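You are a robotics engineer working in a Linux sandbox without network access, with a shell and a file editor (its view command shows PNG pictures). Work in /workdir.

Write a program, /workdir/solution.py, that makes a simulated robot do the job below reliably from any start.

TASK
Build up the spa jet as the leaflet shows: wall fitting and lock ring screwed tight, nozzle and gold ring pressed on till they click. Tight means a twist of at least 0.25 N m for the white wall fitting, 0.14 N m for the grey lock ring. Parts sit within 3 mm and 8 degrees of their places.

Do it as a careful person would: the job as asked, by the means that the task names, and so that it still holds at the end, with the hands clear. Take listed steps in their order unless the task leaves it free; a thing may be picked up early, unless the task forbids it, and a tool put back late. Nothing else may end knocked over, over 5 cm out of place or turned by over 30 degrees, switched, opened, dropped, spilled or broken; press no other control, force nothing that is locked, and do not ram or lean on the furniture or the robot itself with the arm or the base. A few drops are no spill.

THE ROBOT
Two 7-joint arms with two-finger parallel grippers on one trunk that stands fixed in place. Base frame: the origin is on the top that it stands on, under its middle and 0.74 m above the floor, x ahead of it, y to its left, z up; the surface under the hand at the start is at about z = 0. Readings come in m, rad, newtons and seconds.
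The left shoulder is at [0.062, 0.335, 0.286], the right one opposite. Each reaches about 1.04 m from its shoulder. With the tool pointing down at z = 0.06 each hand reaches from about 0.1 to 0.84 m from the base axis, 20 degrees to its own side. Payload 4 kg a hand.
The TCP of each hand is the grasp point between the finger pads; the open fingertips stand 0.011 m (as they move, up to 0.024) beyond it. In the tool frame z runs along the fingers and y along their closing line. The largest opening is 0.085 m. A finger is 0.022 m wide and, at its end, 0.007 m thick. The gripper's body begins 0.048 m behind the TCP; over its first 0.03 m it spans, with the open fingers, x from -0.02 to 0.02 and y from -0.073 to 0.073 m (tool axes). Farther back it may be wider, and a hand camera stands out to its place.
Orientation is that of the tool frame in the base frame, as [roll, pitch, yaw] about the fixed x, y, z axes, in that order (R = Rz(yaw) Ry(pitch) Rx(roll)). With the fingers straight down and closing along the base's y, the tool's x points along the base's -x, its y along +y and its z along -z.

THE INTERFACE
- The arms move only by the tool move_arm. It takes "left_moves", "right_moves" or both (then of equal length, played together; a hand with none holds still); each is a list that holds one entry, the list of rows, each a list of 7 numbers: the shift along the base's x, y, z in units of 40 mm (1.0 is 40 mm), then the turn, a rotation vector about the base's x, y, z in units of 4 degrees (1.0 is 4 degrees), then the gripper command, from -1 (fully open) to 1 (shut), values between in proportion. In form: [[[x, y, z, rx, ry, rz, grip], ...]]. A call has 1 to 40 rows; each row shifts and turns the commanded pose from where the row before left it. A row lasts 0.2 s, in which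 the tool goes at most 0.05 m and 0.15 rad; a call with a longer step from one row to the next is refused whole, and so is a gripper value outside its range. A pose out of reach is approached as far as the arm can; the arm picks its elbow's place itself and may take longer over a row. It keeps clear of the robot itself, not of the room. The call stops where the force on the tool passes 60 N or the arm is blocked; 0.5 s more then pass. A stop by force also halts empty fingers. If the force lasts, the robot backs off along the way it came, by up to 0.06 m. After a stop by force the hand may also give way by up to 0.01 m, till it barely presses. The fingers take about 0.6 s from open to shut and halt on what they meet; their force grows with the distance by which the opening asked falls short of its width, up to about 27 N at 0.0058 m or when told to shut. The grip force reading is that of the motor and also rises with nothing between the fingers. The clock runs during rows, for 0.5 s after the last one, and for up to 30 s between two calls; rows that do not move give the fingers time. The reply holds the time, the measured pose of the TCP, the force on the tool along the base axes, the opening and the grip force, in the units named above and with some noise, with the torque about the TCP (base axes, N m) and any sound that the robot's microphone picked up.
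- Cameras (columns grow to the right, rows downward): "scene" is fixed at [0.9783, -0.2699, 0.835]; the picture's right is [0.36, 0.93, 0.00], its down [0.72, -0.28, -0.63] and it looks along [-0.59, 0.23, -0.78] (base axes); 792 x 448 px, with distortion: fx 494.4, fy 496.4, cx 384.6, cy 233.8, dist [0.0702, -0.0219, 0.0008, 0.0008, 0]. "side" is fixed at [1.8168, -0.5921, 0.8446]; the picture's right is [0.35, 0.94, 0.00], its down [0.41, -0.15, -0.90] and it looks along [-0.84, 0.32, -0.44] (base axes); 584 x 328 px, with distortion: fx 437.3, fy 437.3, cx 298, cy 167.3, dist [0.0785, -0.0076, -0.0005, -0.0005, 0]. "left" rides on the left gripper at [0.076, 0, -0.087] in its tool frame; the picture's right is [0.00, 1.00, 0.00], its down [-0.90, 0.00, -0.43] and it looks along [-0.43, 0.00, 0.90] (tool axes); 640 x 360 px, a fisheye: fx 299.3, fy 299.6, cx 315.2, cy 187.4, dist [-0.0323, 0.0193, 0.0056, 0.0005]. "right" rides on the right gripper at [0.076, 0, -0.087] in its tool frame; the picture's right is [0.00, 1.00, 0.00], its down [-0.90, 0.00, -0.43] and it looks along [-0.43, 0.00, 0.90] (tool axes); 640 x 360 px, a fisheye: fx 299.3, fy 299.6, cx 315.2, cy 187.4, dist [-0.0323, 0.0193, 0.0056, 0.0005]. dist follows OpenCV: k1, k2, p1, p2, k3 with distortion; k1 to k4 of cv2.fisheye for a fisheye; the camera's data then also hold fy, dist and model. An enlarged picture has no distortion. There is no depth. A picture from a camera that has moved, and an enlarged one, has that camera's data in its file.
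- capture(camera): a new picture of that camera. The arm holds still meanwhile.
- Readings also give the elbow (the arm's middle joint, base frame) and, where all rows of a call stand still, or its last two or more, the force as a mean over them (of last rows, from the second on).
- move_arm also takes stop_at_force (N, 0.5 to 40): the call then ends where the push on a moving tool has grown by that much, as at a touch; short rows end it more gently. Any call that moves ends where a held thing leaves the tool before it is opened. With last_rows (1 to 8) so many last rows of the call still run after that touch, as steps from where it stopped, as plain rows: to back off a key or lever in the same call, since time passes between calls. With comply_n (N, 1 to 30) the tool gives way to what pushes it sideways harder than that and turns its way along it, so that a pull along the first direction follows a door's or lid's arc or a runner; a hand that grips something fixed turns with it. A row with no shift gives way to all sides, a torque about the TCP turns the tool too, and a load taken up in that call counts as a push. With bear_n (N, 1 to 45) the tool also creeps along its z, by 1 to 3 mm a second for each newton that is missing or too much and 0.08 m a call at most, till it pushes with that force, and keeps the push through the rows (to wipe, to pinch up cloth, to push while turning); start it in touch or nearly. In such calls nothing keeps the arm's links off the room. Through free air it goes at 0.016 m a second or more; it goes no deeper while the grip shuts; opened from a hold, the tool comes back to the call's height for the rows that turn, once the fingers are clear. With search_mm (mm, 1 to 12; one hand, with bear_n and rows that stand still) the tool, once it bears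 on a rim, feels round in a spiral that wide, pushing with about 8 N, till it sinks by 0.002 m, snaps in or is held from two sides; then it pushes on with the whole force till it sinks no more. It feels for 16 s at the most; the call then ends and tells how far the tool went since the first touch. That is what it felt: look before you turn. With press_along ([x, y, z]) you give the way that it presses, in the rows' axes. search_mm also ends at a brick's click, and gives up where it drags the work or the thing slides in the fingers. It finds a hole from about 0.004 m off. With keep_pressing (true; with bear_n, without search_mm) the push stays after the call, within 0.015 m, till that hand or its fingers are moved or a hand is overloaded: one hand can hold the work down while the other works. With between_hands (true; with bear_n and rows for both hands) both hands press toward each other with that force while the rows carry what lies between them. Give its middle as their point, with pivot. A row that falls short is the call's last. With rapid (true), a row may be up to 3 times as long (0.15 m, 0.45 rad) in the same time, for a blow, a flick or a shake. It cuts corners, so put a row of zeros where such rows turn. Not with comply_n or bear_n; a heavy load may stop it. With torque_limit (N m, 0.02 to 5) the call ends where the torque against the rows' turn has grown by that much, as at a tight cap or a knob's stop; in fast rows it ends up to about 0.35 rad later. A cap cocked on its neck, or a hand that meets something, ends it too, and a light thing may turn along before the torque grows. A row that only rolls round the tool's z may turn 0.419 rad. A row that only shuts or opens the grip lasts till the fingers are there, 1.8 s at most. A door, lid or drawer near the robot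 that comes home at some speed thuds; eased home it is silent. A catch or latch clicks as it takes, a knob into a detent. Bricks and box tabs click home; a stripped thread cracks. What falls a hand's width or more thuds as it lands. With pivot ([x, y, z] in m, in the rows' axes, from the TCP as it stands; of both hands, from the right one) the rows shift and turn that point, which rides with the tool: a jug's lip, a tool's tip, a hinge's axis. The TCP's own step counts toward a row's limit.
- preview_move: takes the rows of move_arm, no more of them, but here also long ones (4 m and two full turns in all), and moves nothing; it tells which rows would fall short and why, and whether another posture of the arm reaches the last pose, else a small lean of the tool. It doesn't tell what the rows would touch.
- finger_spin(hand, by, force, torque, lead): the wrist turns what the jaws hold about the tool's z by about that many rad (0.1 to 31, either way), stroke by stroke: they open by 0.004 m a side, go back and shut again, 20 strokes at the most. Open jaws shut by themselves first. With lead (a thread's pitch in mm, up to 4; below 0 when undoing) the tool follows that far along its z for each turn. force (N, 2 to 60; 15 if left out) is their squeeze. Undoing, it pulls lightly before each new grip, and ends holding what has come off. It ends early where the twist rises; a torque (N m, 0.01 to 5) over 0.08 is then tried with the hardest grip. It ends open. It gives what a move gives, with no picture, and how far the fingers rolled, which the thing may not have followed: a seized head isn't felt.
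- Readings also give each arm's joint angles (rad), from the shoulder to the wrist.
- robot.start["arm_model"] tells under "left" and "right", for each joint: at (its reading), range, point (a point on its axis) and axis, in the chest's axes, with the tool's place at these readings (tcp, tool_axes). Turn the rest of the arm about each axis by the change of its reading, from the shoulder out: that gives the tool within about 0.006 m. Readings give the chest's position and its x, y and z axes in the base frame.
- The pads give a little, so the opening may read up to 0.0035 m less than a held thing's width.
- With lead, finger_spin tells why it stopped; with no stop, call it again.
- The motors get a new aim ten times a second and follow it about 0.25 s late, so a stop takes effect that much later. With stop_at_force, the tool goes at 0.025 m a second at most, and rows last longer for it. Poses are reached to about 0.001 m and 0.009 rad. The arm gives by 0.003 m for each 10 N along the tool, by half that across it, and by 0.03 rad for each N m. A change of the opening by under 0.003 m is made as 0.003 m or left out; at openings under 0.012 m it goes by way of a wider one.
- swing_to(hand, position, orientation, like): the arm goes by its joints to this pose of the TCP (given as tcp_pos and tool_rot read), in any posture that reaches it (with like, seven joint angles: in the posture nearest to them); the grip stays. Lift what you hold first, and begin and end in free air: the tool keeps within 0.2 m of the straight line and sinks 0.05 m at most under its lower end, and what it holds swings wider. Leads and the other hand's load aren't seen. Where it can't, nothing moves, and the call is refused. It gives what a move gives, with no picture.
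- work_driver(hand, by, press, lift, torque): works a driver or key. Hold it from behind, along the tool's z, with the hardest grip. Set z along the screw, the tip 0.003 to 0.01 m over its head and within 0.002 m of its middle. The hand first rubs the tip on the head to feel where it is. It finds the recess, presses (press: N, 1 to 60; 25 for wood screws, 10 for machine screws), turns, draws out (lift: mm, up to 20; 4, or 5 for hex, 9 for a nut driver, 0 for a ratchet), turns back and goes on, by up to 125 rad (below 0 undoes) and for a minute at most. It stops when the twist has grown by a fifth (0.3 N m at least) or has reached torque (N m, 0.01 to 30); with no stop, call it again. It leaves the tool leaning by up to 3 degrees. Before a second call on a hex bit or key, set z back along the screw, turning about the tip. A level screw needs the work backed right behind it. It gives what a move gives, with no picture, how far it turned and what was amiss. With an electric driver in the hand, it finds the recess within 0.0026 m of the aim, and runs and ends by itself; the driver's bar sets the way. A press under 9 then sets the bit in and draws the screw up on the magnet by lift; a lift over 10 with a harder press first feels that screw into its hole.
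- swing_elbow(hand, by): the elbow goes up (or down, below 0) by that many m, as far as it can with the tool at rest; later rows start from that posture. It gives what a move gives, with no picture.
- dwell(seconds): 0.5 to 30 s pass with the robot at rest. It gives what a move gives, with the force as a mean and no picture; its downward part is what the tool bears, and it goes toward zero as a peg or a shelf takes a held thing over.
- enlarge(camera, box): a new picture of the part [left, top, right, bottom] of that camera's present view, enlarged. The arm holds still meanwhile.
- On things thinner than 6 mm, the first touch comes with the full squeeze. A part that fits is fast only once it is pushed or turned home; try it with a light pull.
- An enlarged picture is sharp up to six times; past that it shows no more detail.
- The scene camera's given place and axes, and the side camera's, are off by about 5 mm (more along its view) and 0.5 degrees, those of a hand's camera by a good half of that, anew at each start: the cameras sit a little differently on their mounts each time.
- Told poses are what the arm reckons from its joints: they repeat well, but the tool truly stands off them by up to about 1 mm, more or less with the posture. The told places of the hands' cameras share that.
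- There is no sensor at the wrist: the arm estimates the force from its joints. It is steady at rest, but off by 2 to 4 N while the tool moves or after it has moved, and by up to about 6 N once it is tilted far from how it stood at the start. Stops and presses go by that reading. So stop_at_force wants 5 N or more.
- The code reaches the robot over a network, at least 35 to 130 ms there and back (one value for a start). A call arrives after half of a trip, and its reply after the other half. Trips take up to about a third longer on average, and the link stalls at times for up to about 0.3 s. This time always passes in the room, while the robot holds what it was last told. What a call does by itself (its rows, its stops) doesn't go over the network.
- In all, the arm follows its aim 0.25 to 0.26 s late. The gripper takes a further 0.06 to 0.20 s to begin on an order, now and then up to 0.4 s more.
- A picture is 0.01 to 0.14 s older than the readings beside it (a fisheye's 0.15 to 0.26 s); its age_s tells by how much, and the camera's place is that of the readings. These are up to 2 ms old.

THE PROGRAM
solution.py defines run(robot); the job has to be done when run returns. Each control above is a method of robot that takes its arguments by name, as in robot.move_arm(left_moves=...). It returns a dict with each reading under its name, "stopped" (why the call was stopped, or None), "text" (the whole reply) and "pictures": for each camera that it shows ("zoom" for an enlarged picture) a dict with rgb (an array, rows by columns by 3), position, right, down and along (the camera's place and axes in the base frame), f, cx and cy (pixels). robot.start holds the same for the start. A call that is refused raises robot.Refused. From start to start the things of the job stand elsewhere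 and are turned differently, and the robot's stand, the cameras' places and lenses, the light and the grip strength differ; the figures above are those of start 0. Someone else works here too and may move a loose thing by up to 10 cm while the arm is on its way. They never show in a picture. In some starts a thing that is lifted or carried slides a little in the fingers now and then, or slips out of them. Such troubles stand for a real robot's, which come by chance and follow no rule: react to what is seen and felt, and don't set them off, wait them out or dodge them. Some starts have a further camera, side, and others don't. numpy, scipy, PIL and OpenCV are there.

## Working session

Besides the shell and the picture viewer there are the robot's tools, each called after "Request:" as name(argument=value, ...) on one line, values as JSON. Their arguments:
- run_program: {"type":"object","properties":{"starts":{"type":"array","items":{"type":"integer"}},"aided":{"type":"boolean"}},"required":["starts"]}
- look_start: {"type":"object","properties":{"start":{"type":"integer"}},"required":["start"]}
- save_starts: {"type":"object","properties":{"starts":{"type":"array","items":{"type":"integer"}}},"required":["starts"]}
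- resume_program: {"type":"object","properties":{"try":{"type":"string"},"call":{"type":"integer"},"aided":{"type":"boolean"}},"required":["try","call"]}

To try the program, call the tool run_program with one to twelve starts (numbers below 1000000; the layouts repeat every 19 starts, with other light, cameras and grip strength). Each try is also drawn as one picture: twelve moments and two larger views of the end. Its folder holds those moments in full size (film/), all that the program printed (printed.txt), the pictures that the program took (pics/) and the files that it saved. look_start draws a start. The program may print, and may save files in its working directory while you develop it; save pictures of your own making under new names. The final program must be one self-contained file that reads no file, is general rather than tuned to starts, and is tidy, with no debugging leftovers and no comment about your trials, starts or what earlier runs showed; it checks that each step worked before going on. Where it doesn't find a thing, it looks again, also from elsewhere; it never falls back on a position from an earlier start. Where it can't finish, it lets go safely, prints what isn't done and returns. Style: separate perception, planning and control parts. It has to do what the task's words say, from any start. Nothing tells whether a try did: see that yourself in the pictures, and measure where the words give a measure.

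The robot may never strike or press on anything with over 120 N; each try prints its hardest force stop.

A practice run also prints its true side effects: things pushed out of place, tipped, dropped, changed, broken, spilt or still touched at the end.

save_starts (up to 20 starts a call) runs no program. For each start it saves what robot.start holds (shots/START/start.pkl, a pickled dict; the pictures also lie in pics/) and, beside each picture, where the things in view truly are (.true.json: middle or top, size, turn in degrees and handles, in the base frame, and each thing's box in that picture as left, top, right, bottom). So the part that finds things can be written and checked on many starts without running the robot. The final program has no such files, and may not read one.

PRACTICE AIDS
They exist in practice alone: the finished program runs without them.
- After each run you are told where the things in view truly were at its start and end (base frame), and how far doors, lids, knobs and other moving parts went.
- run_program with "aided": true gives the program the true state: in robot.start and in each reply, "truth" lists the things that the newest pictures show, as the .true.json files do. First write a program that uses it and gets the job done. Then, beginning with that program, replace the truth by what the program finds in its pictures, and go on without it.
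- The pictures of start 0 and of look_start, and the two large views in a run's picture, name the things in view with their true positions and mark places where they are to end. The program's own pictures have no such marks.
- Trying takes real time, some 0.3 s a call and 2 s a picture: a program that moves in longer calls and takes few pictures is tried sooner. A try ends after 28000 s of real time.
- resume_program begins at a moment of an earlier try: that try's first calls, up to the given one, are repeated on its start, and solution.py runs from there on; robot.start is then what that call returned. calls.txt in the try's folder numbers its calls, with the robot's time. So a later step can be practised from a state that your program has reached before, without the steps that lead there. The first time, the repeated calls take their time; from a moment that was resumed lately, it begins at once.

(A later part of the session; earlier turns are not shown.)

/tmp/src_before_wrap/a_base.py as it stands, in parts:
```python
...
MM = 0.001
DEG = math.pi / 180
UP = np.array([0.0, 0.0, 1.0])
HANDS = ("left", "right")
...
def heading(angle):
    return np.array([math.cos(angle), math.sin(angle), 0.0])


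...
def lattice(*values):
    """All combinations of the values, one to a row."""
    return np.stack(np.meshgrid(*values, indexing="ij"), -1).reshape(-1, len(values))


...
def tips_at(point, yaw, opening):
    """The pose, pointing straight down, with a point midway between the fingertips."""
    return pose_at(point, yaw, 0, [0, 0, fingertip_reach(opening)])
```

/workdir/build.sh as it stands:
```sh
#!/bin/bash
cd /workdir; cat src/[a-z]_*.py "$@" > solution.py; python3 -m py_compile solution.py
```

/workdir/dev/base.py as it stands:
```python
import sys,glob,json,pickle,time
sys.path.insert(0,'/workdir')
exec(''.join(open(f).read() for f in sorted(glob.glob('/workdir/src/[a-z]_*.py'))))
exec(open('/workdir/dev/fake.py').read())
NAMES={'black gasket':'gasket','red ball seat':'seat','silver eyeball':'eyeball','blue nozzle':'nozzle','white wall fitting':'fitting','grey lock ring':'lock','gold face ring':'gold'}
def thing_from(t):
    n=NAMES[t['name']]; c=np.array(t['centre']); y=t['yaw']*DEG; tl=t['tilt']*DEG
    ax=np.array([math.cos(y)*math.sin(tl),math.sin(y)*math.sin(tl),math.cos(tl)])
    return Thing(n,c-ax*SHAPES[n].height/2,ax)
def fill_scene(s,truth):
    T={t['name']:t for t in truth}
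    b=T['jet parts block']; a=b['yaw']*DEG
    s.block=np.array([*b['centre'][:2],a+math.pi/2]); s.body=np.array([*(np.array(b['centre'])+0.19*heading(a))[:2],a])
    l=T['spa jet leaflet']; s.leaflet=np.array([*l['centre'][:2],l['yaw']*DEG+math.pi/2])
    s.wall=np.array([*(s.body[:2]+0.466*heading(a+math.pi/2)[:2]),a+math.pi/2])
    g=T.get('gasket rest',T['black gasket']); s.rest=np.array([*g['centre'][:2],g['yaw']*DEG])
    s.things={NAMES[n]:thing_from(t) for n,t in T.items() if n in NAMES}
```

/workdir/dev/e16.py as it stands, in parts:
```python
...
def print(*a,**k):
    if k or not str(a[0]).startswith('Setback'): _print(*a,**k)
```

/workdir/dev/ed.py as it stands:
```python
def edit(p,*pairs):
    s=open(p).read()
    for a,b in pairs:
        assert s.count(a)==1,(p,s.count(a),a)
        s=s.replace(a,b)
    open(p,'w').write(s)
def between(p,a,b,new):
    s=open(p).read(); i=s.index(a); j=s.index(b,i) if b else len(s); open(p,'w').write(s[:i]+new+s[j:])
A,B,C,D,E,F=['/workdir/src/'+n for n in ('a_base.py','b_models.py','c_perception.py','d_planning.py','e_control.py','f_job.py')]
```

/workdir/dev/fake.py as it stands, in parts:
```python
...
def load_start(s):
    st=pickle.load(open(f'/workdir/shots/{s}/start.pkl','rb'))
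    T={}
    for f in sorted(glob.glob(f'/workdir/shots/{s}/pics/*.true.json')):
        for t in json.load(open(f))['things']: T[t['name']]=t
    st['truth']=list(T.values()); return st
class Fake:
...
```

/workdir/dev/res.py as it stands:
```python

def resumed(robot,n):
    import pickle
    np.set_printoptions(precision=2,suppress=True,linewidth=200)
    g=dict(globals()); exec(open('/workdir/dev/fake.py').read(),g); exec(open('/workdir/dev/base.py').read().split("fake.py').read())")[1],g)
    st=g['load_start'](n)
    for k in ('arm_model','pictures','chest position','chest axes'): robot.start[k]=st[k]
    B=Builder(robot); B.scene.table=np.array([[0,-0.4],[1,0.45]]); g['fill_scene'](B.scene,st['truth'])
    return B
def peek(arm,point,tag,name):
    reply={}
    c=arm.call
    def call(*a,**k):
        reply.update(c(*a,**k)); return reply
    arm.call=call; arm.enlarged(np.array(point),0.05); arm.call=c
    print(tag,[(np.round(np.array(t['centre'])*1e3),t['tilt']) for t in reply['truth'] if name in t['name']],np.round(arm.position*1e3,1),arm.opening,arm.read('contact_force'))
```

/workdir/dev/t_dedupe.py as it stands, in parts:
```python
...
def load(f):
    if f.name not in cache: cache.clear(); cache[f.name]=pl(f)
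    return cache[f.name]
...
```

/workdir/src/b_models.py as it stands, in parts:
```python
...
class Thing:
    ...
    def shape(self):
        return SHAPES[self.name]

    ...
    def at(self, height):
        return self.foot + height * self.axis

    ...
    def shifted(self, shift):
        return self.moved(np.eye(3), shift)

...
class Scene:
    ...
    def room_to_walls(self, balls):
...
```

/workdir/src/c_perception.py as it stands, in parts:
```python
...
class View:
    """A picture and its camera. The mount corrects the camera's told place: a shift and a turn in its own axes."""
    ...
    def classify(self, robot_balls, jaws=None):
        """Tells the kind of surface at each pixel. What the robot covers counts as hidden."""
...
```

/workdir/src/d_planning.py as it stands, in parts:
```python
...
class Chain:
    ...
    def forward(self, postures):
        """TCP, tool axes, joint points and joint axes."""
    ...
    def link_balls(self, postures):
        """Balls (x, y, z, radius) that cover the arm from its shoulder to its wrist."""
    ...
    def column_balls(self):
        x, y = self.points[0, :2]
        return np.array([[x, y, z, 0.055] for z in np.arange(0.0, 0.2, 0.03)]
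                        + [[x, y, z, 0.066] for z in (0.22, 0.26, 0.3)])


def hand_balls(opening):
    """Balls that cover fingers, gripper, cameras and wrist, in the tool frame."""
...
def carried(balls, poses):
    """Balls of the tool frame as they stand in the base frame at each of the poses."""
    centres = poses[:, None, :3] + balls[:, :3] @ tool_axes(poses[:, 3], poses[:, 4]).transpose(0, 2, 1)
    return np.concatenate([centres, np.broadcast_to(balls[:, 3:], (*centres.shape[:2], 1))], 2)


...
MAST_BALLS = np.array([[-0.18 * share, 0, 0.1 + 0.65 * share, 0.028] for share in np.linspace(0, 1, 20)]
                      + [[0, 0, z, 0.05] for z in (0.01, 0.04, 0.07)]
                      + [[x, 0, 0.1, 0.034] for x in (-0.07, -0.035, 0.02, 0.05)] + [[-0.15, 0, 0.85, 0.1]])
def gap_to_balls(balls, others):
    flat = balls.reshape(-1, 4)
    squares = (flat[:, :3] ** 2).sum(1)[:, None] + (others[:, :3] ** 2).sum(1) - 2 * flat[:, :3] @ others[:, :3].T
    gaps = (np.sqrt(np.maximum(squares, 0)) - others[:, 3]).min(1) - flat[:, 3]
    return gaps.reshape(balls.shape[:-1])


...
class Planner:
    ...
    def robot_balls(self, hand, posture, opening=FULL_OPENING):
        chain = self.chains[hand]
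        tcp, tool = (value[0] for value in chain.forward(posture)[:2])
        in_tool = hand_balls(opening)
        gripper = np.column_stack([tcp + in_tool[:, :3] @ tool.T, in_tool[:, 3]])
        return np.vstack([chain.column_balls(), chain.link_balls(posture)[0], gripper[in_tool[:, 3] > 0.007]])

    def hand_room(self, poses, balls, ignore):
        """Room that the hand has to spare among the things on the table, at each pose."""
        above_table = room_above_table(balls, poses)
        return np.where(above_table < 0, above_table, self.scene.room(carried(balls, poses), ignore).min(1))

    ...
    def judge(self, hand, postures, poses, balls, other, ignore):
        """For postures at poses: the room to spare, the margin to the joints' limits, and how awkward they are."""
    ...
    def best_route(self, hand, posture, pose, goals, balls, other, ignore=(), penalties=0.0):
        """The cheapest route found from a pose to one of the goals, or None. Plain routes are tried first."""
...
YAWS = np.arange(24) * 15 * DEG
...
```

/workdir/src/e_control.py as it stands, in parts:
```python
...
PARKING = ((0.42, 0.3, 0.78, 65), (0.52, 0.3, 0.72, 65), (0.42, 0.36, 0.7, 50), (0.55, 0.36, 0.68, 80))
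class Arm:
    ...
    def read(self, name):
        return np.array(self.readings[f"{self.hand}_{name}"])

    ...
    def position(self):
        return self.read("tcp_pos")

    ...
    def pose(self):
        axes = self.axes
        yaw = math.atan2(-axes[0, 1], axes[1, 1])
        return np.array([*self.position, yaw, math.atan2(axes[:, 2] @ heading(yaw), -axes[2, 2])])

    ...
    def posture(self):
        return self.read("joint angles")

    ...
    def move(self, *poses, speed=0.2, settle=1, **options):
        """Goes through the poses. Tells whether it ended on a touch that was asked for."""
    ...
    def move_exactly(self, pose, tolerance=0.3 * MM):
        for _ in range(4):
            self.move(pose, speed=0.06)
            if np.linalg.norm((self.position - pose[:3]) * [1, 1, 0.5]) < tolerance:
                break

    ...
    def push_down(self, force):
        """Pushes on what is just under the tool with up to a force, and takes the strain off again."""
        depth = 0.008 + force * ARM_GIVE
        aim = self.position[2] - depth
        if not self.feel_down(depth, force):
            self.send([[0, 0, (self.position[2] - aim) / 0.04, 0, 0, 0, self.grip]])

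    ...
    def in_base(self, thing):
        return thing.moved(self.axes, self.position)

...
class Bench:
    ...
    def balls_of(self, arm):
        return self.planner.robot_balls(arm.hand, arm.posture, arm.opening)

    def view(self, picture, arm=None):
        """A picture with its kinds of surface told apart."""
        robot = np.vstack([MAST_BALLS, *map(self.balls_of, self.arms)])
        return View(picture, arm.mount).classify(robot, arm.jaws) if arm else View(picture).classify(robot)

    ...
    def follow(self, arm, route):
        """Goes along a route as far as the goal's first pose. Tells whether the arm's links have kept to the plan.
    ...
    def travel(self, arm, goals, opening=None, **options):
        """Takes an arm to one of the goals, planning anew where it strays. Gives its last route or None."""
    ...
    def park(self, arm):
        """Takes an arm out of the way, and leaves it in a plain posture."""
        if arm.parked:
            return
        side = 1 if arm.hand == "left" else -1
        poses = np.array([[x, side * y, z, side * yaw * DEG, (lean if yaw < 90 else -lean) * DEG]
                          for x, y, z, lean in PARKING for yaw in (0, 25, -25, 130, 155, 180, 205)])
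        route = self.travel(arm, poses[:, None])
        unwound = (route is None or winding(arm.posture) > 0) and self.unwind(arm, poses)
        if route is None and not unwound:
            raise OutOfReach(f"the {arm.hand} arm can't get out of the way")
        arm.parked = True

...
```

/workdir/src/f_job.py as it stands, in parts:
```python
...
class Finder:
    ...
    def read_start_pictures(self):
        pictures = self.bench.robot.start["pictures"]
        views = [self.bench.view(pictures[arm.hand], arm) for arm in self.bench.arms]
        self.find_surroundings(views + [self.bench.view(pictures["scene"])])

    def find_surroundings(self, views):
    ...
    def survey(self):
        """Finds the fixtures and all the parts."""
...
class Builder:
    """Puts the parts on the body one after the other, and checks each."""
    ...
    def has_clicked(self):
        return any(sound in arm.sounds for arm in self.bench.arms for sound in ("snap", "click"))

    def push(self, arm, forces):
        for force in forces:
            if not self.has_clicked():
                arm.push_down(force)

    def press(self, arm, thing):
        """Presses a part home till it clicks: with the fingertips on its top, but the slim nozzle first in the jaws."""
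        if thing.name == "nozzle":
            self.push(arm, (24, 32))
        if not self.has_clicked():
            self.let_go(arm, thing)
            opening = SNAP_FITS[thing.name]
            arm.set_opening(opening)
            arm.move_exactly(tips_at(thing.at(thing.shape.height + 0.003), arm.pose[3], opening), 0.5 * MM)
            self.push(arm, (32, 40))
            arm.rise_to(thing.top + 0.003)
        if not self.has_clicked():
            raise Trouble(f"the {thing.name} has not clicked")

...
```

```bash
cd /workdir && python3 - <<'EOF'
exec(open('dev/ed.py').read())
edit(F,('''    def push(self, arm, forces):
        for force in forces:
            if not self.has_clicked():
                arm.push_down(force)
''','''    def push(self, arm, pose, forces):
        """Pushes down ever harder till it clicks. A loaded arm yields sideways, so it is set over the pose anew."""
        for force in forces:
            if not self.has_clicked():
                arm.move_exactly(shifted(pose, (arm.position[2] - pose[2]) * UP), 0.5 * MM)
                arm.push_down(force)
'''),('''            self.push(arm, (24, 32))
''','''            held = thing if arm.held is None else arm.in_base(arm.held)
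            self.push(arm, shifted(arm.pose, thing.foot - held.foot), (24, 32))
'''),('''            arm.move_exactly(tips_at(thing.at(thing.shape.height + 0.003), arm.pose[3], opening), 0.5 * MM)
            self.push(arm, (32, 40))
''','''            pose = tips_at(thing.at(thing.shape.height + 0.003), arm.pose[3], opening)
            arm.move(pose, speed=0.06)
            self.push(arm, pose, (32, 40))
'''))
EOF
grep -n -A22 "def push" src/f_job.py; sed -n '/^class Planner/,/^def /p' src/d_planning.py
```

```text
470:    def push(self, arm, pose, forces):
471-        """Pushes down ever harder till it clicks. A loaded arm yields sideways, so it is set over the pose anew."""
472-        for force in forces:
473-            if not self.has_clicked():
474-                arm.move_exactly(shifted(pose, (arm.position[2] - pose[2]) * UP), 0.5 * MM)
475-                arm.push_down(force)
476-
477-    def press(self, arm, thing):
478-        """Presses a part home till it clicks: with the fingertips on its top, but the slim nozzle first in the jaws."""
479-        if thing.name == "nozzle":
480-            held = thing if arm.held is None else arm.in_base(arm.held)
481-            self.push(arm, shifted(arm.pose, thing.foot - held.foot), (24, 32))
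482-        if not self.has_clicked():
483-            self.let_go(arm, thing)
484-            opening = SNAP_FITS[thing.name]
485-            arm.set_opening(opening)
486-            pose = tips_at(thing.at(thing.shape.height + 0.003), arm.pose[3], opening)
487-            arm.move(pose, speed=0.06)
488-            self.push(arm, pose, (32, 40))
489-            arm.rise_to(thing.top + 0.003)
490-        if not self.has_clicked():
491-            raise Trouble(f"the {thing.name} has not clicked")
492-
class Planner:
    """Chooses, among the ways to do a step, the one that keeps best clear of limits and obstacles."""

    def __init__(self, start, scene):
        self.chains = {hand: Chain(start, hand) for hand in HANDS}
        self.first_postures = {hand: np.array(start[f"{hand}_joint angles"]) for hand in HANDS}
        self.scene = scene

    def robot_balls(self, hand, posture, opening=FULL_OPENING):
        chain = self.chains[hand]
        tcp, tool = (value[0] for value in chain.forward(posture)[:2])
        in_tool = hand_balls(opening)
        gripper = np.column_stack([tcp + in_tool[:, :3] @ tool.T, in_tool[:, 3]])
        return np.vstack([chain.column_balls(), chain.link_balls(posture)[0], gripper[in_tool[:, 3] > 0.007]])

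    def hand_room(self, poses, balls, ignore):
        """Room that the hand has to spare among the things on the table, at each pose."""
        above_table = room_above_table(balls, poses)
        return np.where(above_table < 0, above_table, self.scene.room(carried(balls, poses), ignore).min(1))

    def robot_room(self, hand, postures, poses, balls, other):
        """Room to spare between the arm and the rest of the robot, the wall and the leaflet."""
        chain = self.chains[hand]
        links, gripper = chain.link_balls(postures), carried(balls[balls[:, 3] > 0.007], poses)
        fixed = np.vstack([MAST_BALLS, other])
        own = np.minimum(gap_to_balls(gripper, chain.column_balls()).min(1),
                         gap_to_balls(links[:, 8:], chain.column_balls()).min(1))
        upper_arm = np.linalg.norm(gripper[:, :, None, :3] - links[:, None, :3, :3], axis=3) - gripper[:, :, None, 3]
        robot = np.minimum.reduce([own, upper_arm.min((1, 2)) - 0.06, gap_to_balls(links, fixed).min(1),
                                   gap_to_balls(gripper, fixed).min(1)])
        return np.minimum(robot - 0.008, self.scene.room_to_walls(links).min(1))

    def judge(self, hand, postures, poses, balls, other, ignore):
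        """For postures at poses: the room to spare, the margin to the joints' limits, and how awkward they are."""
        near_things = self.hand_room(poses, balls, ignore)
        near_robot = self.robot_room(hand, postures, poses, balls, other)
        margins = self.chains[hand].limit_margin(postures)
        strains = (3 * np.maximum(0, 0.35 - margins) + np.maximum(0, 0.5 - postures[:, 3])
                   + np.maximum(0, 0.35 - np.abs(postures[:, 5]))
                   + 60 * np.maximum(0, 0.015 - near_things) + 20 * np.maximum(0, 0.05 - near_robot))
        return np.minimum(near_things, near_robot), margins, strains

    def awkwardness(self, poses, balls):
        """How awkward each pose is for the arm that it suits better; 4 if neither can take it."""
        least = np.full(len(poses), 4.0)
        for hand, other in (HANDS, HANDS[::-1]):
            fine = self.plausible(hand, poses[:, None], balls)
            if fine.any():
                postures = np.tile(self.first_postures[hand], (fine.sum(), 1))
                postures, miss = self.chains[hand].follow(postures, poses[fine], 12)
                column = self.chains[other].column_balls()
                rooms, margins, strains = self.judge(hand, postures, poses[fine], balls, column, ())
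                possible = (miss < 0.002) & (rooms > 0) & (margins > 0.1)
                least[fine] = np.minimum(least[fine], np.where(possible, strains, 4))
        return least

    def trace(self, hand, posture, routes, balls, other, ignore=()):
        """Follows routes (route, corner, pose) as the arm would. Gives their costs and the postures at their corners.

        A route that begins too close to something or to a joint's limit passes if it gets no closer.
        """
        count = len(routes)
        alive, postures, costs = np.arange(count), np.tile(posture, (count, 1)), np.zeros(count)
        room, margin, _ = self.judge(hand, postures[:1], routes[:1, 0], balls, other, ignore)
        rooms, margins = np.full(count, room[0] - 0.002), np.full(count, margin[0] - 0.12)
        at_corners = np.tile(posture, (*routes.shape[:2], 1))
        for corner in range(1, routes.shape[1]):
            legs = routes[:, corner] - routes[:, corner - 1]
            steps = math.ceil(np.abs(legs[alive] / [0.025, 0.025, 0.025, 0.2, 0.12]).max(initial=0.01))
            worst = np.zeros(count)
            least_room, least_margin = np.minimum(rooms - 0.001, 0), np.minimum(margins - 0.02, 0.08)
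            for share in np.linspace(0, 1, steps + 1)[1:]:
                if not len(alive):
                    break
                poses = routes[alive, corner - 1] + share * legs[alive]
                reached, miss = self.chains[hand].follow(postures[alive], poses)
                rooms[alive], margins[alive], strains = self.judge(hand, reached, poses, balls, other, ignore)
                jump = np.abs(reached - postures[alive]).max(1)
                worst[alive], postures[alive] = np.maximum(worst[alive], strains), reached
                alive = alive[(miss < 0.002) & (reached[:, 3] > 0.16) & (jump < 0.7)
                              & (margins > least_margin)[alive] & (rooms > least_room)[alive]]
            at_corners[:, corner] = postures
            costs += worst / 2 + 0.6 * np.linalg.norm(legs[:, :3], axis=1) + 0.06 * np.abs(legs[:, 3:]).sum(1)
        costs += winding(postures)
        costs[np.setdiff1d(np.arange(count), alive)] = np.inf
        return costs, at_corners

    def unwinding(self, hand, posture, poses, other):
        """Postures in short steps that lead to a plain one at one of the poses, well clear of everything; or None."""
        chain, poses = self.chains[hand], np.repeat(poses, len(PLAIN_POSTURES), axis=0)
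        ends, misses = chain.follow(np.resize(PLAIN_POSTURES, (len(poses), 7)), poses, 12)
        ends = ends[(misses < 0.002) & (winding(ends) == 0) & (chain.limit_margin(ends) > 0.3)]
        fixed, links = np.vstack([MAST_BALLS, other]), len(chain.column_balls())
        for end in sorted(ends, key=lambda end: np.abs(end - posture).sum()):
            balls = np.array([self.robot_balls(hand, step) for step in np.linspace(posture, end, 24)[1:]])
            moving, gripper = balls[:, links:], balls[:, links + 12:]
            gaps = (self.scene.room(moving), moving[..., 2] - moving[..., 3], gap_to_balls(moving, fixed),
                    gap_to_balls(gripper, chain.column_balls()))
            if min(gap.min() for gap in gaps) > 0.025:
                return np.linspace(posture, end, math.ceil(np.abs(end - posture).max() / 0.5) + 1)[1:]
        return None

    def stretch(self, hand, poses):
        """The line from the arm's shoulder to its wrist at each pose."""
        wrists = poses[..., :3] - WRIST_TO_TCP * tool_axes(poses[..., 3], poses[..., 4])[..., 2]
        return wrists - self.chains[hand].points[1]

    def plausible(self, hand, goals, balls, ignore=()):
        """Tells quickly which goals (a goal is a run of poses) are in reach and clear of the things."""
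        stretch = np.linalg.norm(self.stretch(hand, goals), axis=2)
        fine = (stretch.min(1) > 0.27) & (stretch.max(1) < 0.728)
        if fine.any():
            room = self.hand_room(goals[fine].reshape(-1, 5), balls, ignore)
            fine[fine] = room.reshape(-1, goals.shape[1]).min(1) > 0
        return fine

    def corners(self, hand, pose, goal, rise, bend):
        """A route's corners: it rises, crosses by way of a middle, and comes down on the goal's first pose."""
        height = min(max(pose[2], goal[0, 2], min(pose[2], goal[0, 2]) + rise), 0.2 + rise)
        leave, arrive = (shifted(end, max(height - end[2], 0) * UP) for end in (pose, goal[0]))
        between = np.array([leave, (leave + arrive) / 2 + bend, arrive])
        stretch = self.stretch(hand, between)
        length = np.linalg.norm(stretch, axis=1)
        ends = np.linalg.norm(self.stretch(hand, np.array([pose, goal[0]])), axis=1)
        allowed = np.clip(length, np.minimum(0.36, [ends[0], 1, ends[1]]), np.maximum(0.69, [ends[0], 0, ends[1]]))
        between[:, :3] += stretch * (allowed / length - 1)[:, None]
        return np.vstack([pose, between, goal])

    def best_route(self, hand, posture, pose, goals, balls, other, ignore=(), penalties=0.0):
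        """The cheapest route found from a pose to one of the goals, or None. Plain routes are tried first."""
        goals = np.array(goals, float)
        penalties = np.broadcast_to(penalties, len(goals))
        sense = -np.sign(self.chains[hand].forward(posture)[3][0, 6] @ tool_axes(*pose[3:])[:, 2])
        targets = []
        for choice in np.flatnonzero(self.plausible(hand, goals, balls, ignore)):
            for lap in (0, -2 * math.pi, 2 * math.pi):
                sweep = wrap(goals[choice, 0, 3] - pose[3]) + lap
                if abs(posture[6] + sense * sweep) < 4.4:
                    targets.append((choice, goals[choice] + [0, 0, 0, pose[3] + sweep - goals[choice, 0, 3], 0]))
        if not targets:
            return None
        targets.sort(key=lambda target: penalties[target[0]])
        chance, best = np.random.default_rng(0), None
        for attempt in range(8):
            if attempt < 2:
                batch = [(*target, 0.09 * attempt, 0) for target in targets[:ROUTES_AT_ONCE]]
            else:
                batch = [(*targets[int(len(targets) * chance.random() ** 2)], chance.uniform(0, 0.22),
                          chance.normal(0, [0.1, 0.1, 0.07, 0.5, 0.3])) for _ in range(ROUTES_AT_ONCE)]
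            options = np.array([self.corners(hand, pose, *entry[1:]) for entry in batch])
            costs, postures = self.trace(hand, posture, options, balls, other, ignore)
            costs += penalties[[entry[0] for entry in batch]]
            index = costs.argmin()
            if costs[index] < (best.cost if best else np.inf):
                best = Route(options[index], postures[index], costs[index], batch[index][0])
            if best and best.cost < penalties[targets[0][0]] + 1.0 + 0.5 * attempt:
                break
        return best


# ---- Grasps and set-downs ------------------------------------------------------------

# For each part: its width in the jaws, the height of its waist, and that of the fingertips when it is fitted.
HOLDS = {"nozzle": (0.012, 0.028, 0.027), "gasket": (0.008, 0.003, 0.0), "fitting": (0.0564, 0.0175, 0.0135),
         "seat": (0.0315, 0.009, 0.0125), "eyeball": (0.0138, 0.0173, 0.030), "lock": (0.049, 0.016, 0.008),
         "gold": (0.0575, 0.006, 0.002)}
GASKET_WALL = 0.0248
UPRIGHT = 20 * DEG
# The tilts, in degrees, that a part can be set down with on its way to standing upright.
HALFWAY_TILTS = {"nozzle": [90], "gasket": [], "fitting": [55, 121], "seat": [90], "eyeball": [103], "lock": [90],
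                 "gold": [58]}
YAWS = np.arange(24) * 15 * DEG
LEANS = np.array([0, -15, 15, -30, 30, -42, 42, -52, 52]) * DEG


@dataclass
class Grasp:
    """A tool pose round a part, the width that it finds and the opening that it comes with.

    The next tilt is what the part is to be set down with; None if it can go onto the body as it is held.
    """
    pose: np.ndarray
    width: float
    opening: float
    next_tilt: float = None
    penalty: float = 0.0


def opening_for(name):
```

```bash
cd /workdir && python3 - <<'EOF'
exec(open('dev/ed.py').read())
edit(E,('''        """Takes an arm out of the way, and leaves it in a plain posture."""
''','''        """Takes an arm out of the way, if need be by a halt over the table, and leaves it in a plain posture."""
'''),('''        route = self.travel(arm, poses[:, None])
        unwound =''','''        halts = lattice([0.3, 0.45], [0.15 * side, 0.3 * side], [0.35], YAWS[::3], [0])
        route = self.travel(arm, poses[:, None])
        if route is None and self.travel(arm, halts[:, None]):
            route = self.travel(arm, poses[:, None])
        unwound ='''))
EOF
grep -n -A3 "def lattice" src/a_base.py; grep -n -B1 -A8 "^class Route" src/d_planning.py
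cat > dev/e25.py <<'EOF'

def run(robot):
    B=resumed(robot,533%19); l,r=B.bench.arms
    r.parked=True
    print(np.round(l.posture,2))
    B.bench.park(l)
    print(np.round(l.posture,2),l.position,l.parked)
EOF
./build.sh dev/res.py dev/e25.py dev/hook.py
```

```text
63:def lattice(*values):
64-    """All combinations of the values, one to a row."""
65-    return np.stack(np.meshgrid(*values, indexing="ij"), -1).reshape(-1, len(values))
66-
111-@dataclass
112:class Route:
113-    """Tool poses to pass in straight lines, the postures there, what speaks against them, and their goal's number."""
114-    poses: np.ndarray
115-    postures: np.ndarray
116-    cost: float
117-    choice: int
118-
119-
120-class Planner:
```

Request:
resume_program(try="066_start533", call=49, aided=true)

```text
start 533: the program ran to its end; ended at 92 s after 2 calls; force stops 0; side effects: none; picture: runs/070_start533/film.png
truly, at the start (base frame, m): black gasket middle [0.144, 0.258, 0.011], turned -96.0 degrees; red ball seat middle [0.396, 0.116, 0.009], turned 67.0 degrees; silver eyeball middle [0.241, -0.136, 0.021], turned -42.0 degrees; blue nozzle middle [0.462, 0.298, 0.009], turned -80.0 degrees; white wall fitting middle [0.339, 0.299, 0.018], turned 74.0 degrees; grey lock ring middle [0.311, -0.198, 0.015], turned 19.0 degrees; gold face ring middle [0.06, -0.217, 0.009], turned 84.0 degrees; spa jet leaflet middle [0.577, 0.01, 0.133], turned -103.0 degrees; jet parts block middle [0.284, 0.19, 0.008], turned -90.0 degrees; gasket rest middle [0.144, 0.258, 0.004], turned -96.0 degrees
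truly, at the end (base frame, m): black gasket middle [0.144, 0.258, 0.011], turned -96.0 degrees; red ball seat middle [0.396, 0.116, 0.009], turned 67.0 degrees; silver eyeball middle [0.241, -0.136, 0.021], turned -42.0 degrees; blue nozzle middle [0.462, 0.298, 0.009], turned -80.0 degrees; white wall fitting middle [0.339, 0.299, 0.018], turned 74.0 degrees; grey lock ring middle [0.311, -0.198, 0.015], turned 19.0 degrees; gold face ring middle [0.06, -0.217, 0.009], turned 84.0 degrees
[-1.37 -1.06 -1.44  1.87 -1.06  1.55  0.46]
[-1.13 -0.14 -0.53  1.2  -0.98  1.34  0.87] [0.52 0.3  0.72] True
```

```bash
cd /workdir && cat runs/070_start533/log.txt; tail -4 runs/070_start533/calls.txt; cat > dev/e25.py <<'EOF'

def run(robot):
    B=resumed(robot,533%19); l,r=B.bench.arms
    r.parked=True
    B.finder.find_surroundings([B.bench.view(robot.start['pictures'][h],a) for h,a in zip(HANDS,B.bench.arms)]+[B.bench.view(robot.start['pictures']['scene'])]) if False else None
    t=B.bench.travel
    def travel(arm,goals,*a,**k):
        res=t(arm,goals,*a,**k); print('travel',len(goals),res is not None,np.round(arm.posture,2),arm.position); return res
    B.bench.travel=travel
    B.bench.park(l)
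    print(np.round(l.posture,2),l.position,l.parked)
EOF
./build.sh dev/res.py dev/e25.py dev/hook.py
```

```text
  92.0 #2 END
48 84.5 s enlarge
49 85.2 s capture
50 89.4 s move_arm
51 92.0 s move_arm
```

Request:
resume_program(try="066_start533", call=49, aided=true)

```text
start 533: the program ran to its end; ended at 93 s after 3 calls; force stops 0; side effects: none; picture: runs/071_start533/film.png
truly, at the start (base frame, m): black gasket middle [0.144, 0.258, 0.011], turned -96.0 degrees; red ball seat middle [0.396, 0.116, 0.009], turned 67.0 degrees; silver eyeball middle [0.241, -0.136, 0.021], turned -42.0 degrees; blue nozzle middle [0.462, 0.298, 0.009], turned -80.0 degrees; white wall fitting middle [0.339, 0.299, 0.018], turned 74.0 degrees; grey lock ring middle [0.311, -0.198, 0.015], turned 19.0 degrees; gold face ring middle [0.06, -0.217, 0.009], turned 84.0 degrees; spa jet leaflet middle [0.577, 0.01, 0.133], turned -103.0 degrees; jet parts block middle [0.284, 0.19, 0.008], turned -90.0 degrees; gasket rest middle [0.144, 0.258, 0.004], turned -96.0 degrees
truly, at the end (base frame, m): black gasket middle [0.144, 0.258, 0.011], turned -96.0 degrees; red ball seat middle [0.396, 0.116, 0.009], turned 67.0 degrees; silver eyeball middle [0.241, -0.136, 0.021], turned -42.0 degrees; blue nozzle middle [0.462, 0.298, 0.009], turned -80.0 degrees; white wall fitting middle [0.339, 0.299, 0.018], turned 74.0 degrees; grey lock ring middle [0.311, -0.198, 0.015], turned 19.0 degrees; gold face ring middle [0.06, -0.217, 0.009], turned 84.0 degrees
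travel 28 True [-1.42 -0.56 -0.52  0.96 -0.58  1.47  0.02] [0.42 0.3  0.78]
[-1.42 -0.56 -0.52  0.96 -0.58  1.47  0.02] [0.42 0.3  0.78] True
```

```bash
cd /workdir && cat > dev/e25.py <<'EOF'

def run(robot):
    import time
    B=resumed(robot,533%19); l,r=B.bench.arms
    r.parked=True
    P=B.bench.planner; rng=np.random.default_rng(1); ch=P.chains['left']
    poses = np.array([[x, y, z, yaw * DEG, (lean if yaw < 90 else -lean) * DEG] for x, y, z, lean in PARKING for yaw in (0, 25, -25, 130, 155, 180, 205)])
    halts = lattice([0.3, 0.45], [0.15, 0.3], [0.35], YAWS[::3], [0])
    balls=hand_balls(l.opening); other=B.bench.balls_of(r)
    for i in range(10):
        q=ch.follow((l.posture+rng.normal(0,0.04,7))[None],l.pose[None],12)[0][0]
        a=P.best_route('left',q,l.pose,poses[:,None],balls,other)
        h=P.best_route('left',q,l.pose,halts[:,None],balls,other)
        b=h and P.best_route('left',h.postures[-1],h.poses[-1],poses[:,None],balls,other)
        print(np.round(q,2),'direct',a and round(a.cost,1),'halt',h and round(h.cost,1),'then',b and round(b.cost,1))
EOF
./build.sh dev/res.py dev/e25.py
```

```text
(no output)
```

Request:
resume_program(try="066_start533", call=49, aided=true)

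```text
start 533: the program ran to its end; ended at 85 s after 0 calls; force stops 0; side effects: none; picture: runs/072_start533/film.png
truly, at the start (base frame, m): black gasket middle [0.144, 0.258, 0.011], turned -96.0 degrees; red ball seat middle [0.396, 0.116, 0.009], turned 67.0 degrees; silver eyeball middle [0.241, -0.136, 0.021], turned -42.0 degrees; blue nozzle middle [0.462, 0.298, 0.009], turned -80.0 degrees; white wall fitting middle [0.339, 0.299, 0.018], turned 74.0 degrees; grey lock ring middle [0.311, -0.198, 0.015], turned 19.0 degrees; gold face ring middle [0.06, -0.217, 0.009], turned 84.0 degrees; spa jet leaflet middle [0.577, 0.01, 0.133], turned -103.0 degrees; jet parts block middle [0.284, 0.19, 0.008], turned -90.0 degrees; gasket rest middle [0.144, 0.258, 0.004], turned -96.0 degrees
truly, at the end (base frame, m): black gasket middle [0.144, 0.258, 0.011], turned -96.0 degrees; red ball seat middle [0.396, 0.116, 0.009], turned 67.0 degrees; silver eyeball middle [0.241, -0.136, 0.021], turned -42.0 degrees; blue nozzle middle [0.462, 0.298, 0.009], turned -80.0 degrees; white wall fitting middle [0.339, 0.299, 0.018], turned 74.0 degrees; grey lock ring middle [0.311, -0.198, 0.015], turned 19.0 degrees; gold face ring middle [0.06, -0.217, 0.009], turned 84.0 degrees; jet parts block middle [0.284, 0.19, 0.008], turned -90.0 degrees; spa jet leaflet middle [0.577, 0.01, 0.133], turned -103.0 degrees; gasket rest middle [0.144, 0.258, 0.004], turned -96.0 degrees
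[-1.36 -1.06 -1.45  1.86 -1.05  1.54  0.45] direct 1.7 halt 1.5 then 0.4
[-1.36 -1.06 -1.45  1.86 -1.04  1.53  0.45] direct 1.7 halt 1.5 then 0.4
[-1.36 -1.07 -1.44  1.86 -1.05  1.54  0.45] direct 1.7 halt 1.5 then 0.4
[-1.36 -1.08 -1.43  1.86 -1.06  1.56  0.46] direct 1.7 halt 1.5 then 0.4
[-1.37 -1.12 -1.39  1.86 -1.08  1.6   0.48] direct 1.8 halt 1.6 then 0.3
[-1.36 -1.04 -1.47  1.86 -1.03  1.51  0.44] direct 1.7 halt 1.4 then 0.4
[-1.36 -1.07 -1.43  1.86 -1.06  1.55  0.46] direct 1.7 halt 1.5 then 0.4
[-1.36 -1.06 -1.44  1.86 -1.05  1.54  0.45] direct 1.7 halt 1.5 then 0.4
[-1.36 -1.05 -1.45  1.86 -1.04  1.53  0.45] direct 1.7 halt 1.5 then 0.4
[-1.36 -1.04 -1.46  1.86 -1.03  1.52  0.44] direct 1.7 halt 1.4 then 0.4
```

```bash
cd /workdir && ls runs/066_start533/pics | head -30; cat runs/066_start533/pics/$(ls runs/066_start533/pics | grep json | head -1); cat dev/base.py; sed -n 1,60p runs/066_start533/calls.txt | tr '\n' ';'
```

```text
000_left.json
000_left.png
000_right.json
000_right.png
000_scene.json
000_scene.png
000_side.json
000_side.png
005_left.json
005_left.png
009_left.json
009_left.png
017_right.json
017_right.png
020_right.json
020_right.png
024_zoom.json
024_zoom.png
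025_right.json
025_right.png
028_zoom.json
028_zoom.png
029_right.json
029_right.png
031_zoom.json
031_zoom.png
032_right.json
032_right.png
035_zoom.json
035_zoom.png
{"position": [0.3705, 0.3085, 0.3891], "right": [0.0018, 1.0, 0.0032], "down": [0.9015, -0.003, 0.4326], "along": [0.4327, 0.0021, -0.9015], "f": 299.3, "cx": 315.2, "cy": 187.4, "fy": 299.6, "dist": [-0.0323, 0.0193, 0.0056, 0.0005], "model": "fisheye", "age_s": 0.17}import sys,glob,json,pickle,time
sys.path.insert(0,'/workdir')
exec(''.join(open(f).read() for f in sorted(glob.glob('/workdir/src/[a-z]_*.py'))))
exec(open('/workdir/dev/fake.py').read())
NAMES={'black gasket':'gasket','red ball seat':'seat','silver eyeball':'eyeball','blue nozzle':'nozzle','white wall fitting':'fitting','grey lock ring':'lock','gold face ring':'gold'}
def thing_from(t):
    n=NAMES[t['name']]; c=np.array(t['centre']); y=t['yaw']*DEG; tl=t['tilt']*DEG
    ax=np.array([math.cos(y)*math.sin(tl),math.sin(y)*math.sin(tl),math.cos(tl)])
    return Thing(n,c-ax*SHAPES[n].height/2,ax)
def fill_scene(s,truth):
    T={t['name']:t for t in truth}
    b=T['jet parts block']; a=b['yaw']*DEG
    s.block=np.array([*b['centre'][:2],a+math.pi/2]); s.body=np.array([*(np.array(b['centre'])+0.19*heading(a))[:2],a])
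    l=T['spa jet leaflet']; s.leaflet=np.array([*l['centre'][:2],l['yaw']*DEG+math.pi/2])
    s.wall=np.array([*(s.body[:2]+0.466*heading(a+math.pi/2)[:2]),a+math.pi/2])
    g=T.get('gasket rest',T['black gasket']); s.rest=np.array([*g['centre'][:2],g['yaw']*DEG])
    s.things={NAMES[n]:thing_from(t) for n,t in T.items() if n in NAMES}
1 4.0 s move_arm;2 5.2 s move_arm;3 8.1 s move_arm;4 8.2 s capture;5 10.8 s move_arm;6 12.1 s move_arm;7 12.2 s capture;8 14.3 s move_arm;9 16.1 s move_arm;10 17.3 s move_arm;11 20.8 s move_arm;12 22.0 s move_arm;13 22.1 s capture;14 24.8 s move_arm;15 26.0 s move_arm;16 26.1 s capture;17 31.3 s move_arm;18 33.8 s move_arm;19 33.9 s enlarge;20 34.5 s capture;21 38.4 s move_arm;22 38.5 s enlarge;23 39.2 s capture;24 42.9 s move_arm;25 43.0 s enlarge;26 43.7 s capture;27 47.6 s move_arm;28 47.7 s enlarge;29 48.4 s capture;30 51.4 s move_arm;31 53.8 s move_arm;32 55.0 s move_arm;33 57.3 s swing_to;34 59.3 s swing_to;35 61.3 s swing_to;36 63.2 s swing_to;37 65.9 s move_arm;38 68.1 s move_arm;39 69.9 s move_arm;40 70.0 s enlarge;41 70.8 s capture;42 74.6 s move_arm;43 74.7 s enlarge;44 75.4 s capture;45 78.3 s move_arm;46 81.3 s move_arm;47 84.4 s move_arm;48 84.5 s enlarge;49 85.2 s capture;50 88.3 s capture;51 90.4 s move_arm;52 90.6 s capture;53 96.7 s move_arm;54 96.8 s capture;55 100.6 s move_arm;56 100.8 s capture;57 104.0 s move_arm;58 106.8 s move_arm;59 110.0 s move_arm;60 113.8 s move_arm;
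```

Request:
save_starts(starts=[533])

```text
shots/533: start.pkl, pics/000_scene.true.json, pics/000_right.true.json, pics/000_left.true.json, pics/000_side.true.json
```

```bash
cd /workdir && cat dev/fake.py | head -60; sed -n '/^class Scene/,$p' src/b_models.py
```

```text
import pickle,json,glob,sys,time
def load_start(s):
    st=pickle.load(open(f'/workdir/shots/{s}/start.pkl','rb'))
    T={}
    for f in sorted(glob.glob(f'/workdir/shots/{s}/pics/*.true.json')):
        for t in json.load(open(f))['things']: T[t['name']]=t
    st['truth']=list(T.values()); return st
class Fake:
    class Refused(Exception): pass
    def __init__(s,start):
        s.start=start; s.ch={h:Chain(start,h) for h in HANDS}; s.q={h:np.array(start[h+'_joint angles']) for h in HANDS}; s.w={h:0.085 for h in HANDS}; s.t=0
    def rd(s):
        r={'stopped':None,'time_s':s.t}
        for h in HANDS:
            p,R,_,_=s.ch[h].forward(s.q[h]); r[h+'_tcp_pos']=p[0]; r[h+'_tool_rot']=Rotation.from_matrix(R[0]).as_euler('xyz'); r[h+'_joint angles']=s.q[h]; r[h+'_gripper_width']=s.w[h]
        return r
    def swing_to(s,hand,position,orientation,like):
        s.q[hand]=np.array(like); s.t+=5; return s.rd()
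    def move_arm(s,left_moves=None,right_moves=None,**k):
        for h,m in (('left',left_moves),('right',right_moves)):
            if m is None: continue
            p,R,_,_=s.ch[h].forward(s.q[h]); p=p[0]; R=R[0]
            for row in m[0]:
                p=p+0.04*np.array(row[:3]); R=turn(4*DEG*np.array(row[3:6]))@R
                yaw=math.atan2(-R[0,1],R[1,1]); pose=np.array([*p,yaw,math.atan2(R[:,2]@heading(yaw),-R[2,2])])
                s.q[h]=s.ch[h].follow(s.q[h][None],pose[None],5)[0][0]; s.w[h]=(1-row[6])/2*0.085; s.t+=0.2
        s.t+=0.7
        return s.rd()
class Scene:
    """What is known of the table. Places are (x, y, yaw); the yaws of leaflet and wall point to their backs."""

    def __init__(self):
        self.table = self.body = self.block = self.rest = self.leaflet = self.wall = None
        self.things = {}
        self.stack = ["body"]

    @property
    def stack_top(self):
        return max(HOMES[name] + SHAPES[name].height for name in self.stack)

    def level_of_width(self, width):
        """The height up to which the parts on the body are about as wide as this, or wider."""
        corners = np.vstack([SHAPES[name].outline + [0, HOMES[name]] for name in self.stack])
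        return corners[2 * corners[:, 0] > width - 0.002, 1].max(initial=0)

    def on_body(self, name, body_axis):
        """A part in its place on the body, and the other parts that are there."""
        return at_home(name, body_axis), [at_home(other, body_axis) for other in self.stack if other != name]

    @property
    def supports(self):
        """The flat things that a part may lie on, by name, each as its place and its box."""
        flats = {"board": (self.body, BOARD), "block": (self.block, BLOCK), "rest": (self.rest, REST)}
        return {name: flat for name, flat in flats.items() if flat[0] is not None}

    @property
    def pipes(self):
        return [(self.body, WATER_PIPE), (self.body + AIR_PIPE_OFFSET * heading(self.body[2] + math.pi / 2), AIR_PIPE)]

    def levels_near(self, point, reach):
        """The heights of the supports within reach of a point, and the table's."""
        ball = np.array([*point[:2], 0, reach])
        return [box[2] for place, box in self.supports.values() if gap_to_box(ball, place, *box) < 0] + [0.0]

    def room_to_walls(self, balls):
        room = np.full(balls.shape[:-1], 1.0)
        if self.wall is not None:
            room = (self.wall[:2] - balls[..., :2]) @ heading(self.wall[2])[:2] - balls[..., 3] - 0.015
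        if self.leaflet is not None:
            (back, along), z = offsets_from(self.leaflet, balls), balls[..., 2]
            wedge = np.maximum.reduce([0.495 * z - 0.869 * (back + 0.096), back - 0.096, z - 0.265])
            room = np.minimum(room, gap_to_solid(balls, wedge, np.abs(along) - 0.21) - 0.2 * balls[..., 3] - 0.007)
        return room

    def room_to_pipes(self, balls):
        return np.minimum(*(gap_to_pipe(balls, place, *pipe) for place, pipe in self.pipes)) - 0.003

    def room_to_body(self, balls):
        return np.minimum(self.room_to_pipes(balls), gap_to_cylinder(balls, self.body, 0.029, self.stack_top) - 0.005)

    def allows(self, thing):
        """Whether a part could stay as it is: not within something, and askew or off the table only where it leans."""
        lies = thing.bottom < 0.003 and not thing.is_askew
        leans = -0.02 < self.room(thing.balls, [thing.name]).min() < 0.003
        return (lies or leans) and thing.bottom > -0.003 and self.room_to_pipes(thing.balls).min() > -0.009

    def room(self, balls, ignore=()):
        """Room that each ball has to spare beside the safety margins; below 0 it is too close."""
        gaps = [self.room_to_walls(balls)]
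        for name, (place, box) in self.supports.items():
            if name not in ignore:
                gaps.append(gap_to_box(balls, place, *box) - 0.003)
        if self.body is not None:
            gaps.append(self.room_to_body(balls))
        for name, thing in self.things.items():
            if name not in ignore:
                gaps.append(gap_to_cylinder(balls, thing.middle, thing.spread, thing.top) - 0.004)
        return np.minimum.reduce(gaps)
```

```bash
cd /workdir && cat > dev/t533.py <<'EOF'
exec(open('/workdir/dev/base.py').read())
from PIL import Image
np.set_printoptions(precision=3,suppress=True,linewidth=200)
st=load_start(533); B=Builder(Fake(st)); S=B.scene
def pic(n):
    d=json.load(open(f'runs/066_start533/pics/{n}.json')); d['rgb']=np.array(Image.open(f'runs/066_start533/pics/{n}.png').convert('RGB')); return d
B.finder.read_start_pictures(); print(S.table,S.leaflet,S.wall)
views=[View(pic(n)).classify(MAST_BALLS) for n in('005_left','009_left','017_right','020_right')]
B.finder.overview=lambda:views
B.finder.survey(); print(S.table,S.leaflet,S.wall,S.body,S.block,S.rest,[(t.name,t.middle,t.spread) for t in S.things.values()])
P=B.bench.planner; ch=P.chains['left']
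q0=np.array([-1.37,-1.06,-1.44,1.87,-1.06,1.55,0.46]); qr=np.array([-0.1,-0.2,-0.4,1.6,1.1,0.8,-1.2])
poses = np.array([[x, y, z, yaw * DEG, (lean if yaw < 90 else -lean) * DEG] for x, y, z, lean in PARKING for yaw in (0, 25, -25, 130, 155, 180, 205)])
halts = lattice([0.3, 0.45], [0.15, 0.3], [0.35], YAWS[::3], [0])
balls=hand_balls(0.085); other=P.robot_balls('right',qr); rng=np.random.default_rng(0)
p,R=ch.forward(q0)[:2]; R=R[0]; yaw=math.atan2(-R[0,1],R[1,1]); pose=np.array([*p[0],yaw,math.atan2(R[:,2]@heading(yaw),-R[2,2])]); print(pose)
for i in range(8):
    q=ch.follow((q0+rng.normal(0,0.04,7))[None],pose[None],12)[0][0]
    print(P.judge('left',q[None],pose[None],balls,other,()))
    a=P.best_route('left',q,pose,poses[:,None],balls,other)
    h=P.best_route('left',q,pose,halts[:,None],balls,other)
    print(np.round(q,2),'direct',a and round(a.cost,1),'halt',h and round(h.cost,1))
EOF
python3 dev/t533.py
```

```text
[[-0.095 -0.675]
 [ 0.77   0.69 ]] [0.575 0.01  6.043] [0.77  0.69  6.283]
[[-0.105 -0.675]
 [ 0.76   0.69 ]] [-0.045  0.45   1.069] [0.76  0.69  1.571] [ 0.285 -0.002  4.712] [0.287 0.193 0.   ] [0.143 0.263 1.513] [('seat', array([0.398, 0.118, 0.009]), 0.024050000000000002), ('nozzle', array([0.463, 0.302, 0.017]), 0.0242), ('gold', array([ 0.055, -0.219,  0.009]), 0.0369), ('gasket', array([0.145, 0.26 , 0.011]), 0.037000000000000005), ('fitting', array([0.344, 0.303, 0.017]), 0.036199999999999996), ('lock', array([ 0.311, -0.209,  0.015]), 0.033), ('eyeball', array([ 0.241, -0.137,  0.021]), 0.0205)]
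[ 0.284 -0.     0.16   2.805  0.007]
(array([-0.014]), array([0.464]), array([1.29]))
[-1.37 -1.09 -1.41  1.86 -1.06  1.58  0.46] direct 1.8 halt 1.6
(array([-0.015]), array([0.528]), array([1.293]))
[-1.36 -1.04 -1.47  1.86 -1.03  1.51  0.42] direct 1.6 halt 1.4
(array([-0.014]), array([0.477]), array([1.276]))
[-1.37 -1.08 -1.43  1.86 -1.06  1.57  0.45] direct 1.7 halt 1.5
(array([-0.015]), array([0.497]), array([1.291]))
[-1.36 -1.06 -1.44  1.86 -1.05  1.55  0.44] direct 1.7 halt 1.5
(array([-0.014]), array([0.494]), array([1.289]))
[-1.36 -1.07 -1.44  1.86 -1.05  1.55  0.44] direct 1.7 halt 1.5
(array([-0.015]), array([0.499]), array([1.292]))
[-1.36 -1.06 -1.45  1.86 -1.05  1.54  0.44] direct 1.7 halt 1.5
(array([-0.014]), array([0.468]), array([1.286]))
[-1.37 -1.09 -1.42  1.86 -1.06  1.57  0.46] direct 1.8 halt 1.5
(array([-0.015]), array([0.526]), array([1.294]))
[-1.36 -1.04 -1.47  1.86 -1.03  1.52  0.43] direct 1.6 halt 1.4
```

```bash
cd /workdir && python3 - <<'EOF'
s=open('dev/t533.py').read()
s=s.replace("P=B.bench.planner;","S.leaflet=np.array([0.575,0.01,6.043]); S.wall=np.array([0.77,0.69,6.283]); P=B.bench.planner;")
s=s.replace("for i in range(8):","""links=ch.link_balls(q0[None]); g=carried(balls[balls[:,3]>0.007],pose[None])
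print('things',P.hand_room(pose[None],balls,()),'own',gap_to_balls(g,ch.column_balls()).min(),gap_to_balls(links[:,8:],ch.column_balls()).min(),'other',gap_to_balls(links,other).min(),gap_to_balls(g,other).min(),'mast',gap_to_balls(links,MAST_BALLS).min(),gap_to_balls(g,MAST_BALLS).min(),'walls',S.room_to_walls(links).min())
print(links[0])
for i in range(8):""")
open('dev/t533.py','w').write(s)
EOF
python3 dev/t533.py; grep -n "MAST_BALLS =" -A3 src/*.py; grep -n "drift\|hover\|overview" runs/066_start533/log.txt | head -8
```

```text
[[-0.095 -0.675]
 [ 0.77   0.69 ]] [0.575 0.01  6.043] [0.77  0.69  6.283]
[[-0.105 -0.675]
 [ 0.76   0.69 ]] [-0.045  0.45   1.069] [0.76  0.69  1.571] [ 0.285 -0.002  4.712] [0.287 0.193 0.   ] [0.143 0.263 1.513] [('seat', array([0.398, 0.118, 0.009]), 0.024050000000000002), ('nozzle', array([0.463, 0.302, 0.017]), 0.0242), ('gold', array([ 0.055, -0.219,  0.009]), 0.0369), ('gasket', array([0.145, 0.26 , 0.011]), 0.037000000000000005), ('fitting', array([0.344, 0.303, 0.017]), 0.036199999999999996), ('lock', array([ 0.311, -0.209,  0.015]), 0.033), ('eyeball', array([ 0.241, -0.137,  0.021]), 0.0205)]
[ 0.284 -0.     0.16   2.805  0.007]
things [0.059] own 0.2719913769630061 0.26475981725109604 other 0.17964276416436697 0.2596872725916221 mast -0.004054177848775473 0.18703198196085907 walls 0.3090504423179245
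[[ 0.042  0.271  0.319  0.062]
 [ 0.028  0.211  0.353  0.062]
 [ 0.015  0.15   0.386  0.062]
 [ 0.002  0.09   0.419  0.062]
 [-0.011  0.03   0.453  0.062]
 [-0.024 -0.03   0.486  0.062]
 [ 0.028 -0.025  0.483  0.062]
 [ 0.08  -0.019  0.48   0.062]
 [ 0.132 -0.013  0.478  0.062]
 [ 0.184 -0.007  0.475  0.062]
 [ 0.235 -0.001  0.472  0.062]
 [ 0.287  0.005  0.469  0.062]]
(array([-0.014]), array([0.464]), array([1.29]))
[-1.37 -1.09 -1.41  1.86 -1.06  1.58  0.46] direct 1.8 halt 1.6
(array([-0.015]), array([0.528]), array([1.293]))
[-1.36 -1.04 -1.47  1.86 -1.03  1.51  0.42] direct 1.6 halt 1.4
(array([-0.014]), array([0.477]), array([1.276]))
[-1.37 -1.08 -1.43  1.86 -1.06  1.57  0.45] direct 1.7 halt 1.5
(array([-0.015]), array([0.497]), array([1.291]))
[-1.36 -1.06 -1.44  1.86 -1.05  1.55  0.44] direct 1.7 halt 1.5
(array([-0.014]), array([0.494]), array([1.289]))
[-1.36 -1.07 -1.44  1.86 -1.05  1.55  0.44] direct 1.7 halt 1.5
(array([-0.015]), array([0.499]), array([1.292]))
[-1.36 -1.06 -1.45  1.86 -1.05  1.54  0.44] direct 1.7 halt 1.5
(array([-0.014]), array([0.468]), array([1.286]))
[-1.37 -1.09 -1.42  1.86 -1.06  1.57  0.46] direct 1.8 halt 1.5
(array([-0.015]), array([0.526]), array([1.294]))
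[-1.36 -1.04 -1.47  1.86 -1.03  1.52  0.43] direct 1.6 halt 1.4
src/d_planning.py:99:MAST_BALLS = np.array([[-0.18 * share, 0, 0.1 + 0.65 * share, 0.028] for share in np.linspace(0, 1, 20)]
src/d_planning.py-100-                      + [[0, 0, z, 0.05] for z in (0.01, 0.04, 0.07)]
src/d_planning.py-101-                      + [[x, 0, 0.1, 0.034] for x in (-0.07, -0.035, 0.02, 0.05)] + [[-0.15, 0, 0.85, 0.1]])
src/d_planning.py-102-
1:  26.0 #16   overview 4
6:  81.3 #46    drift left False room 317 [-1.36 -1.11 -1.37  1.85 -1.07  1.61  0.13] [282.8 -0.5 167.8]
18:  84.4 #50   overview 1
19: 152.2 #79    drift left False room 195 [-0.44  0.41 -0.89  1.35 -0.04  1.55  1.64] [439.4 177.7 372.4]
20: 157.9 #85   overview 5
21: 166.2 #87   hover left [462.2 299.9] 0.075 yaw30 lean-0
30: 208.1 #119   hover left [490.0 339.2] 0.075 yaw120 lean0
43: 249.6 #149   hover left [146.5 257.0] 0.075 yaw120 lean30
```

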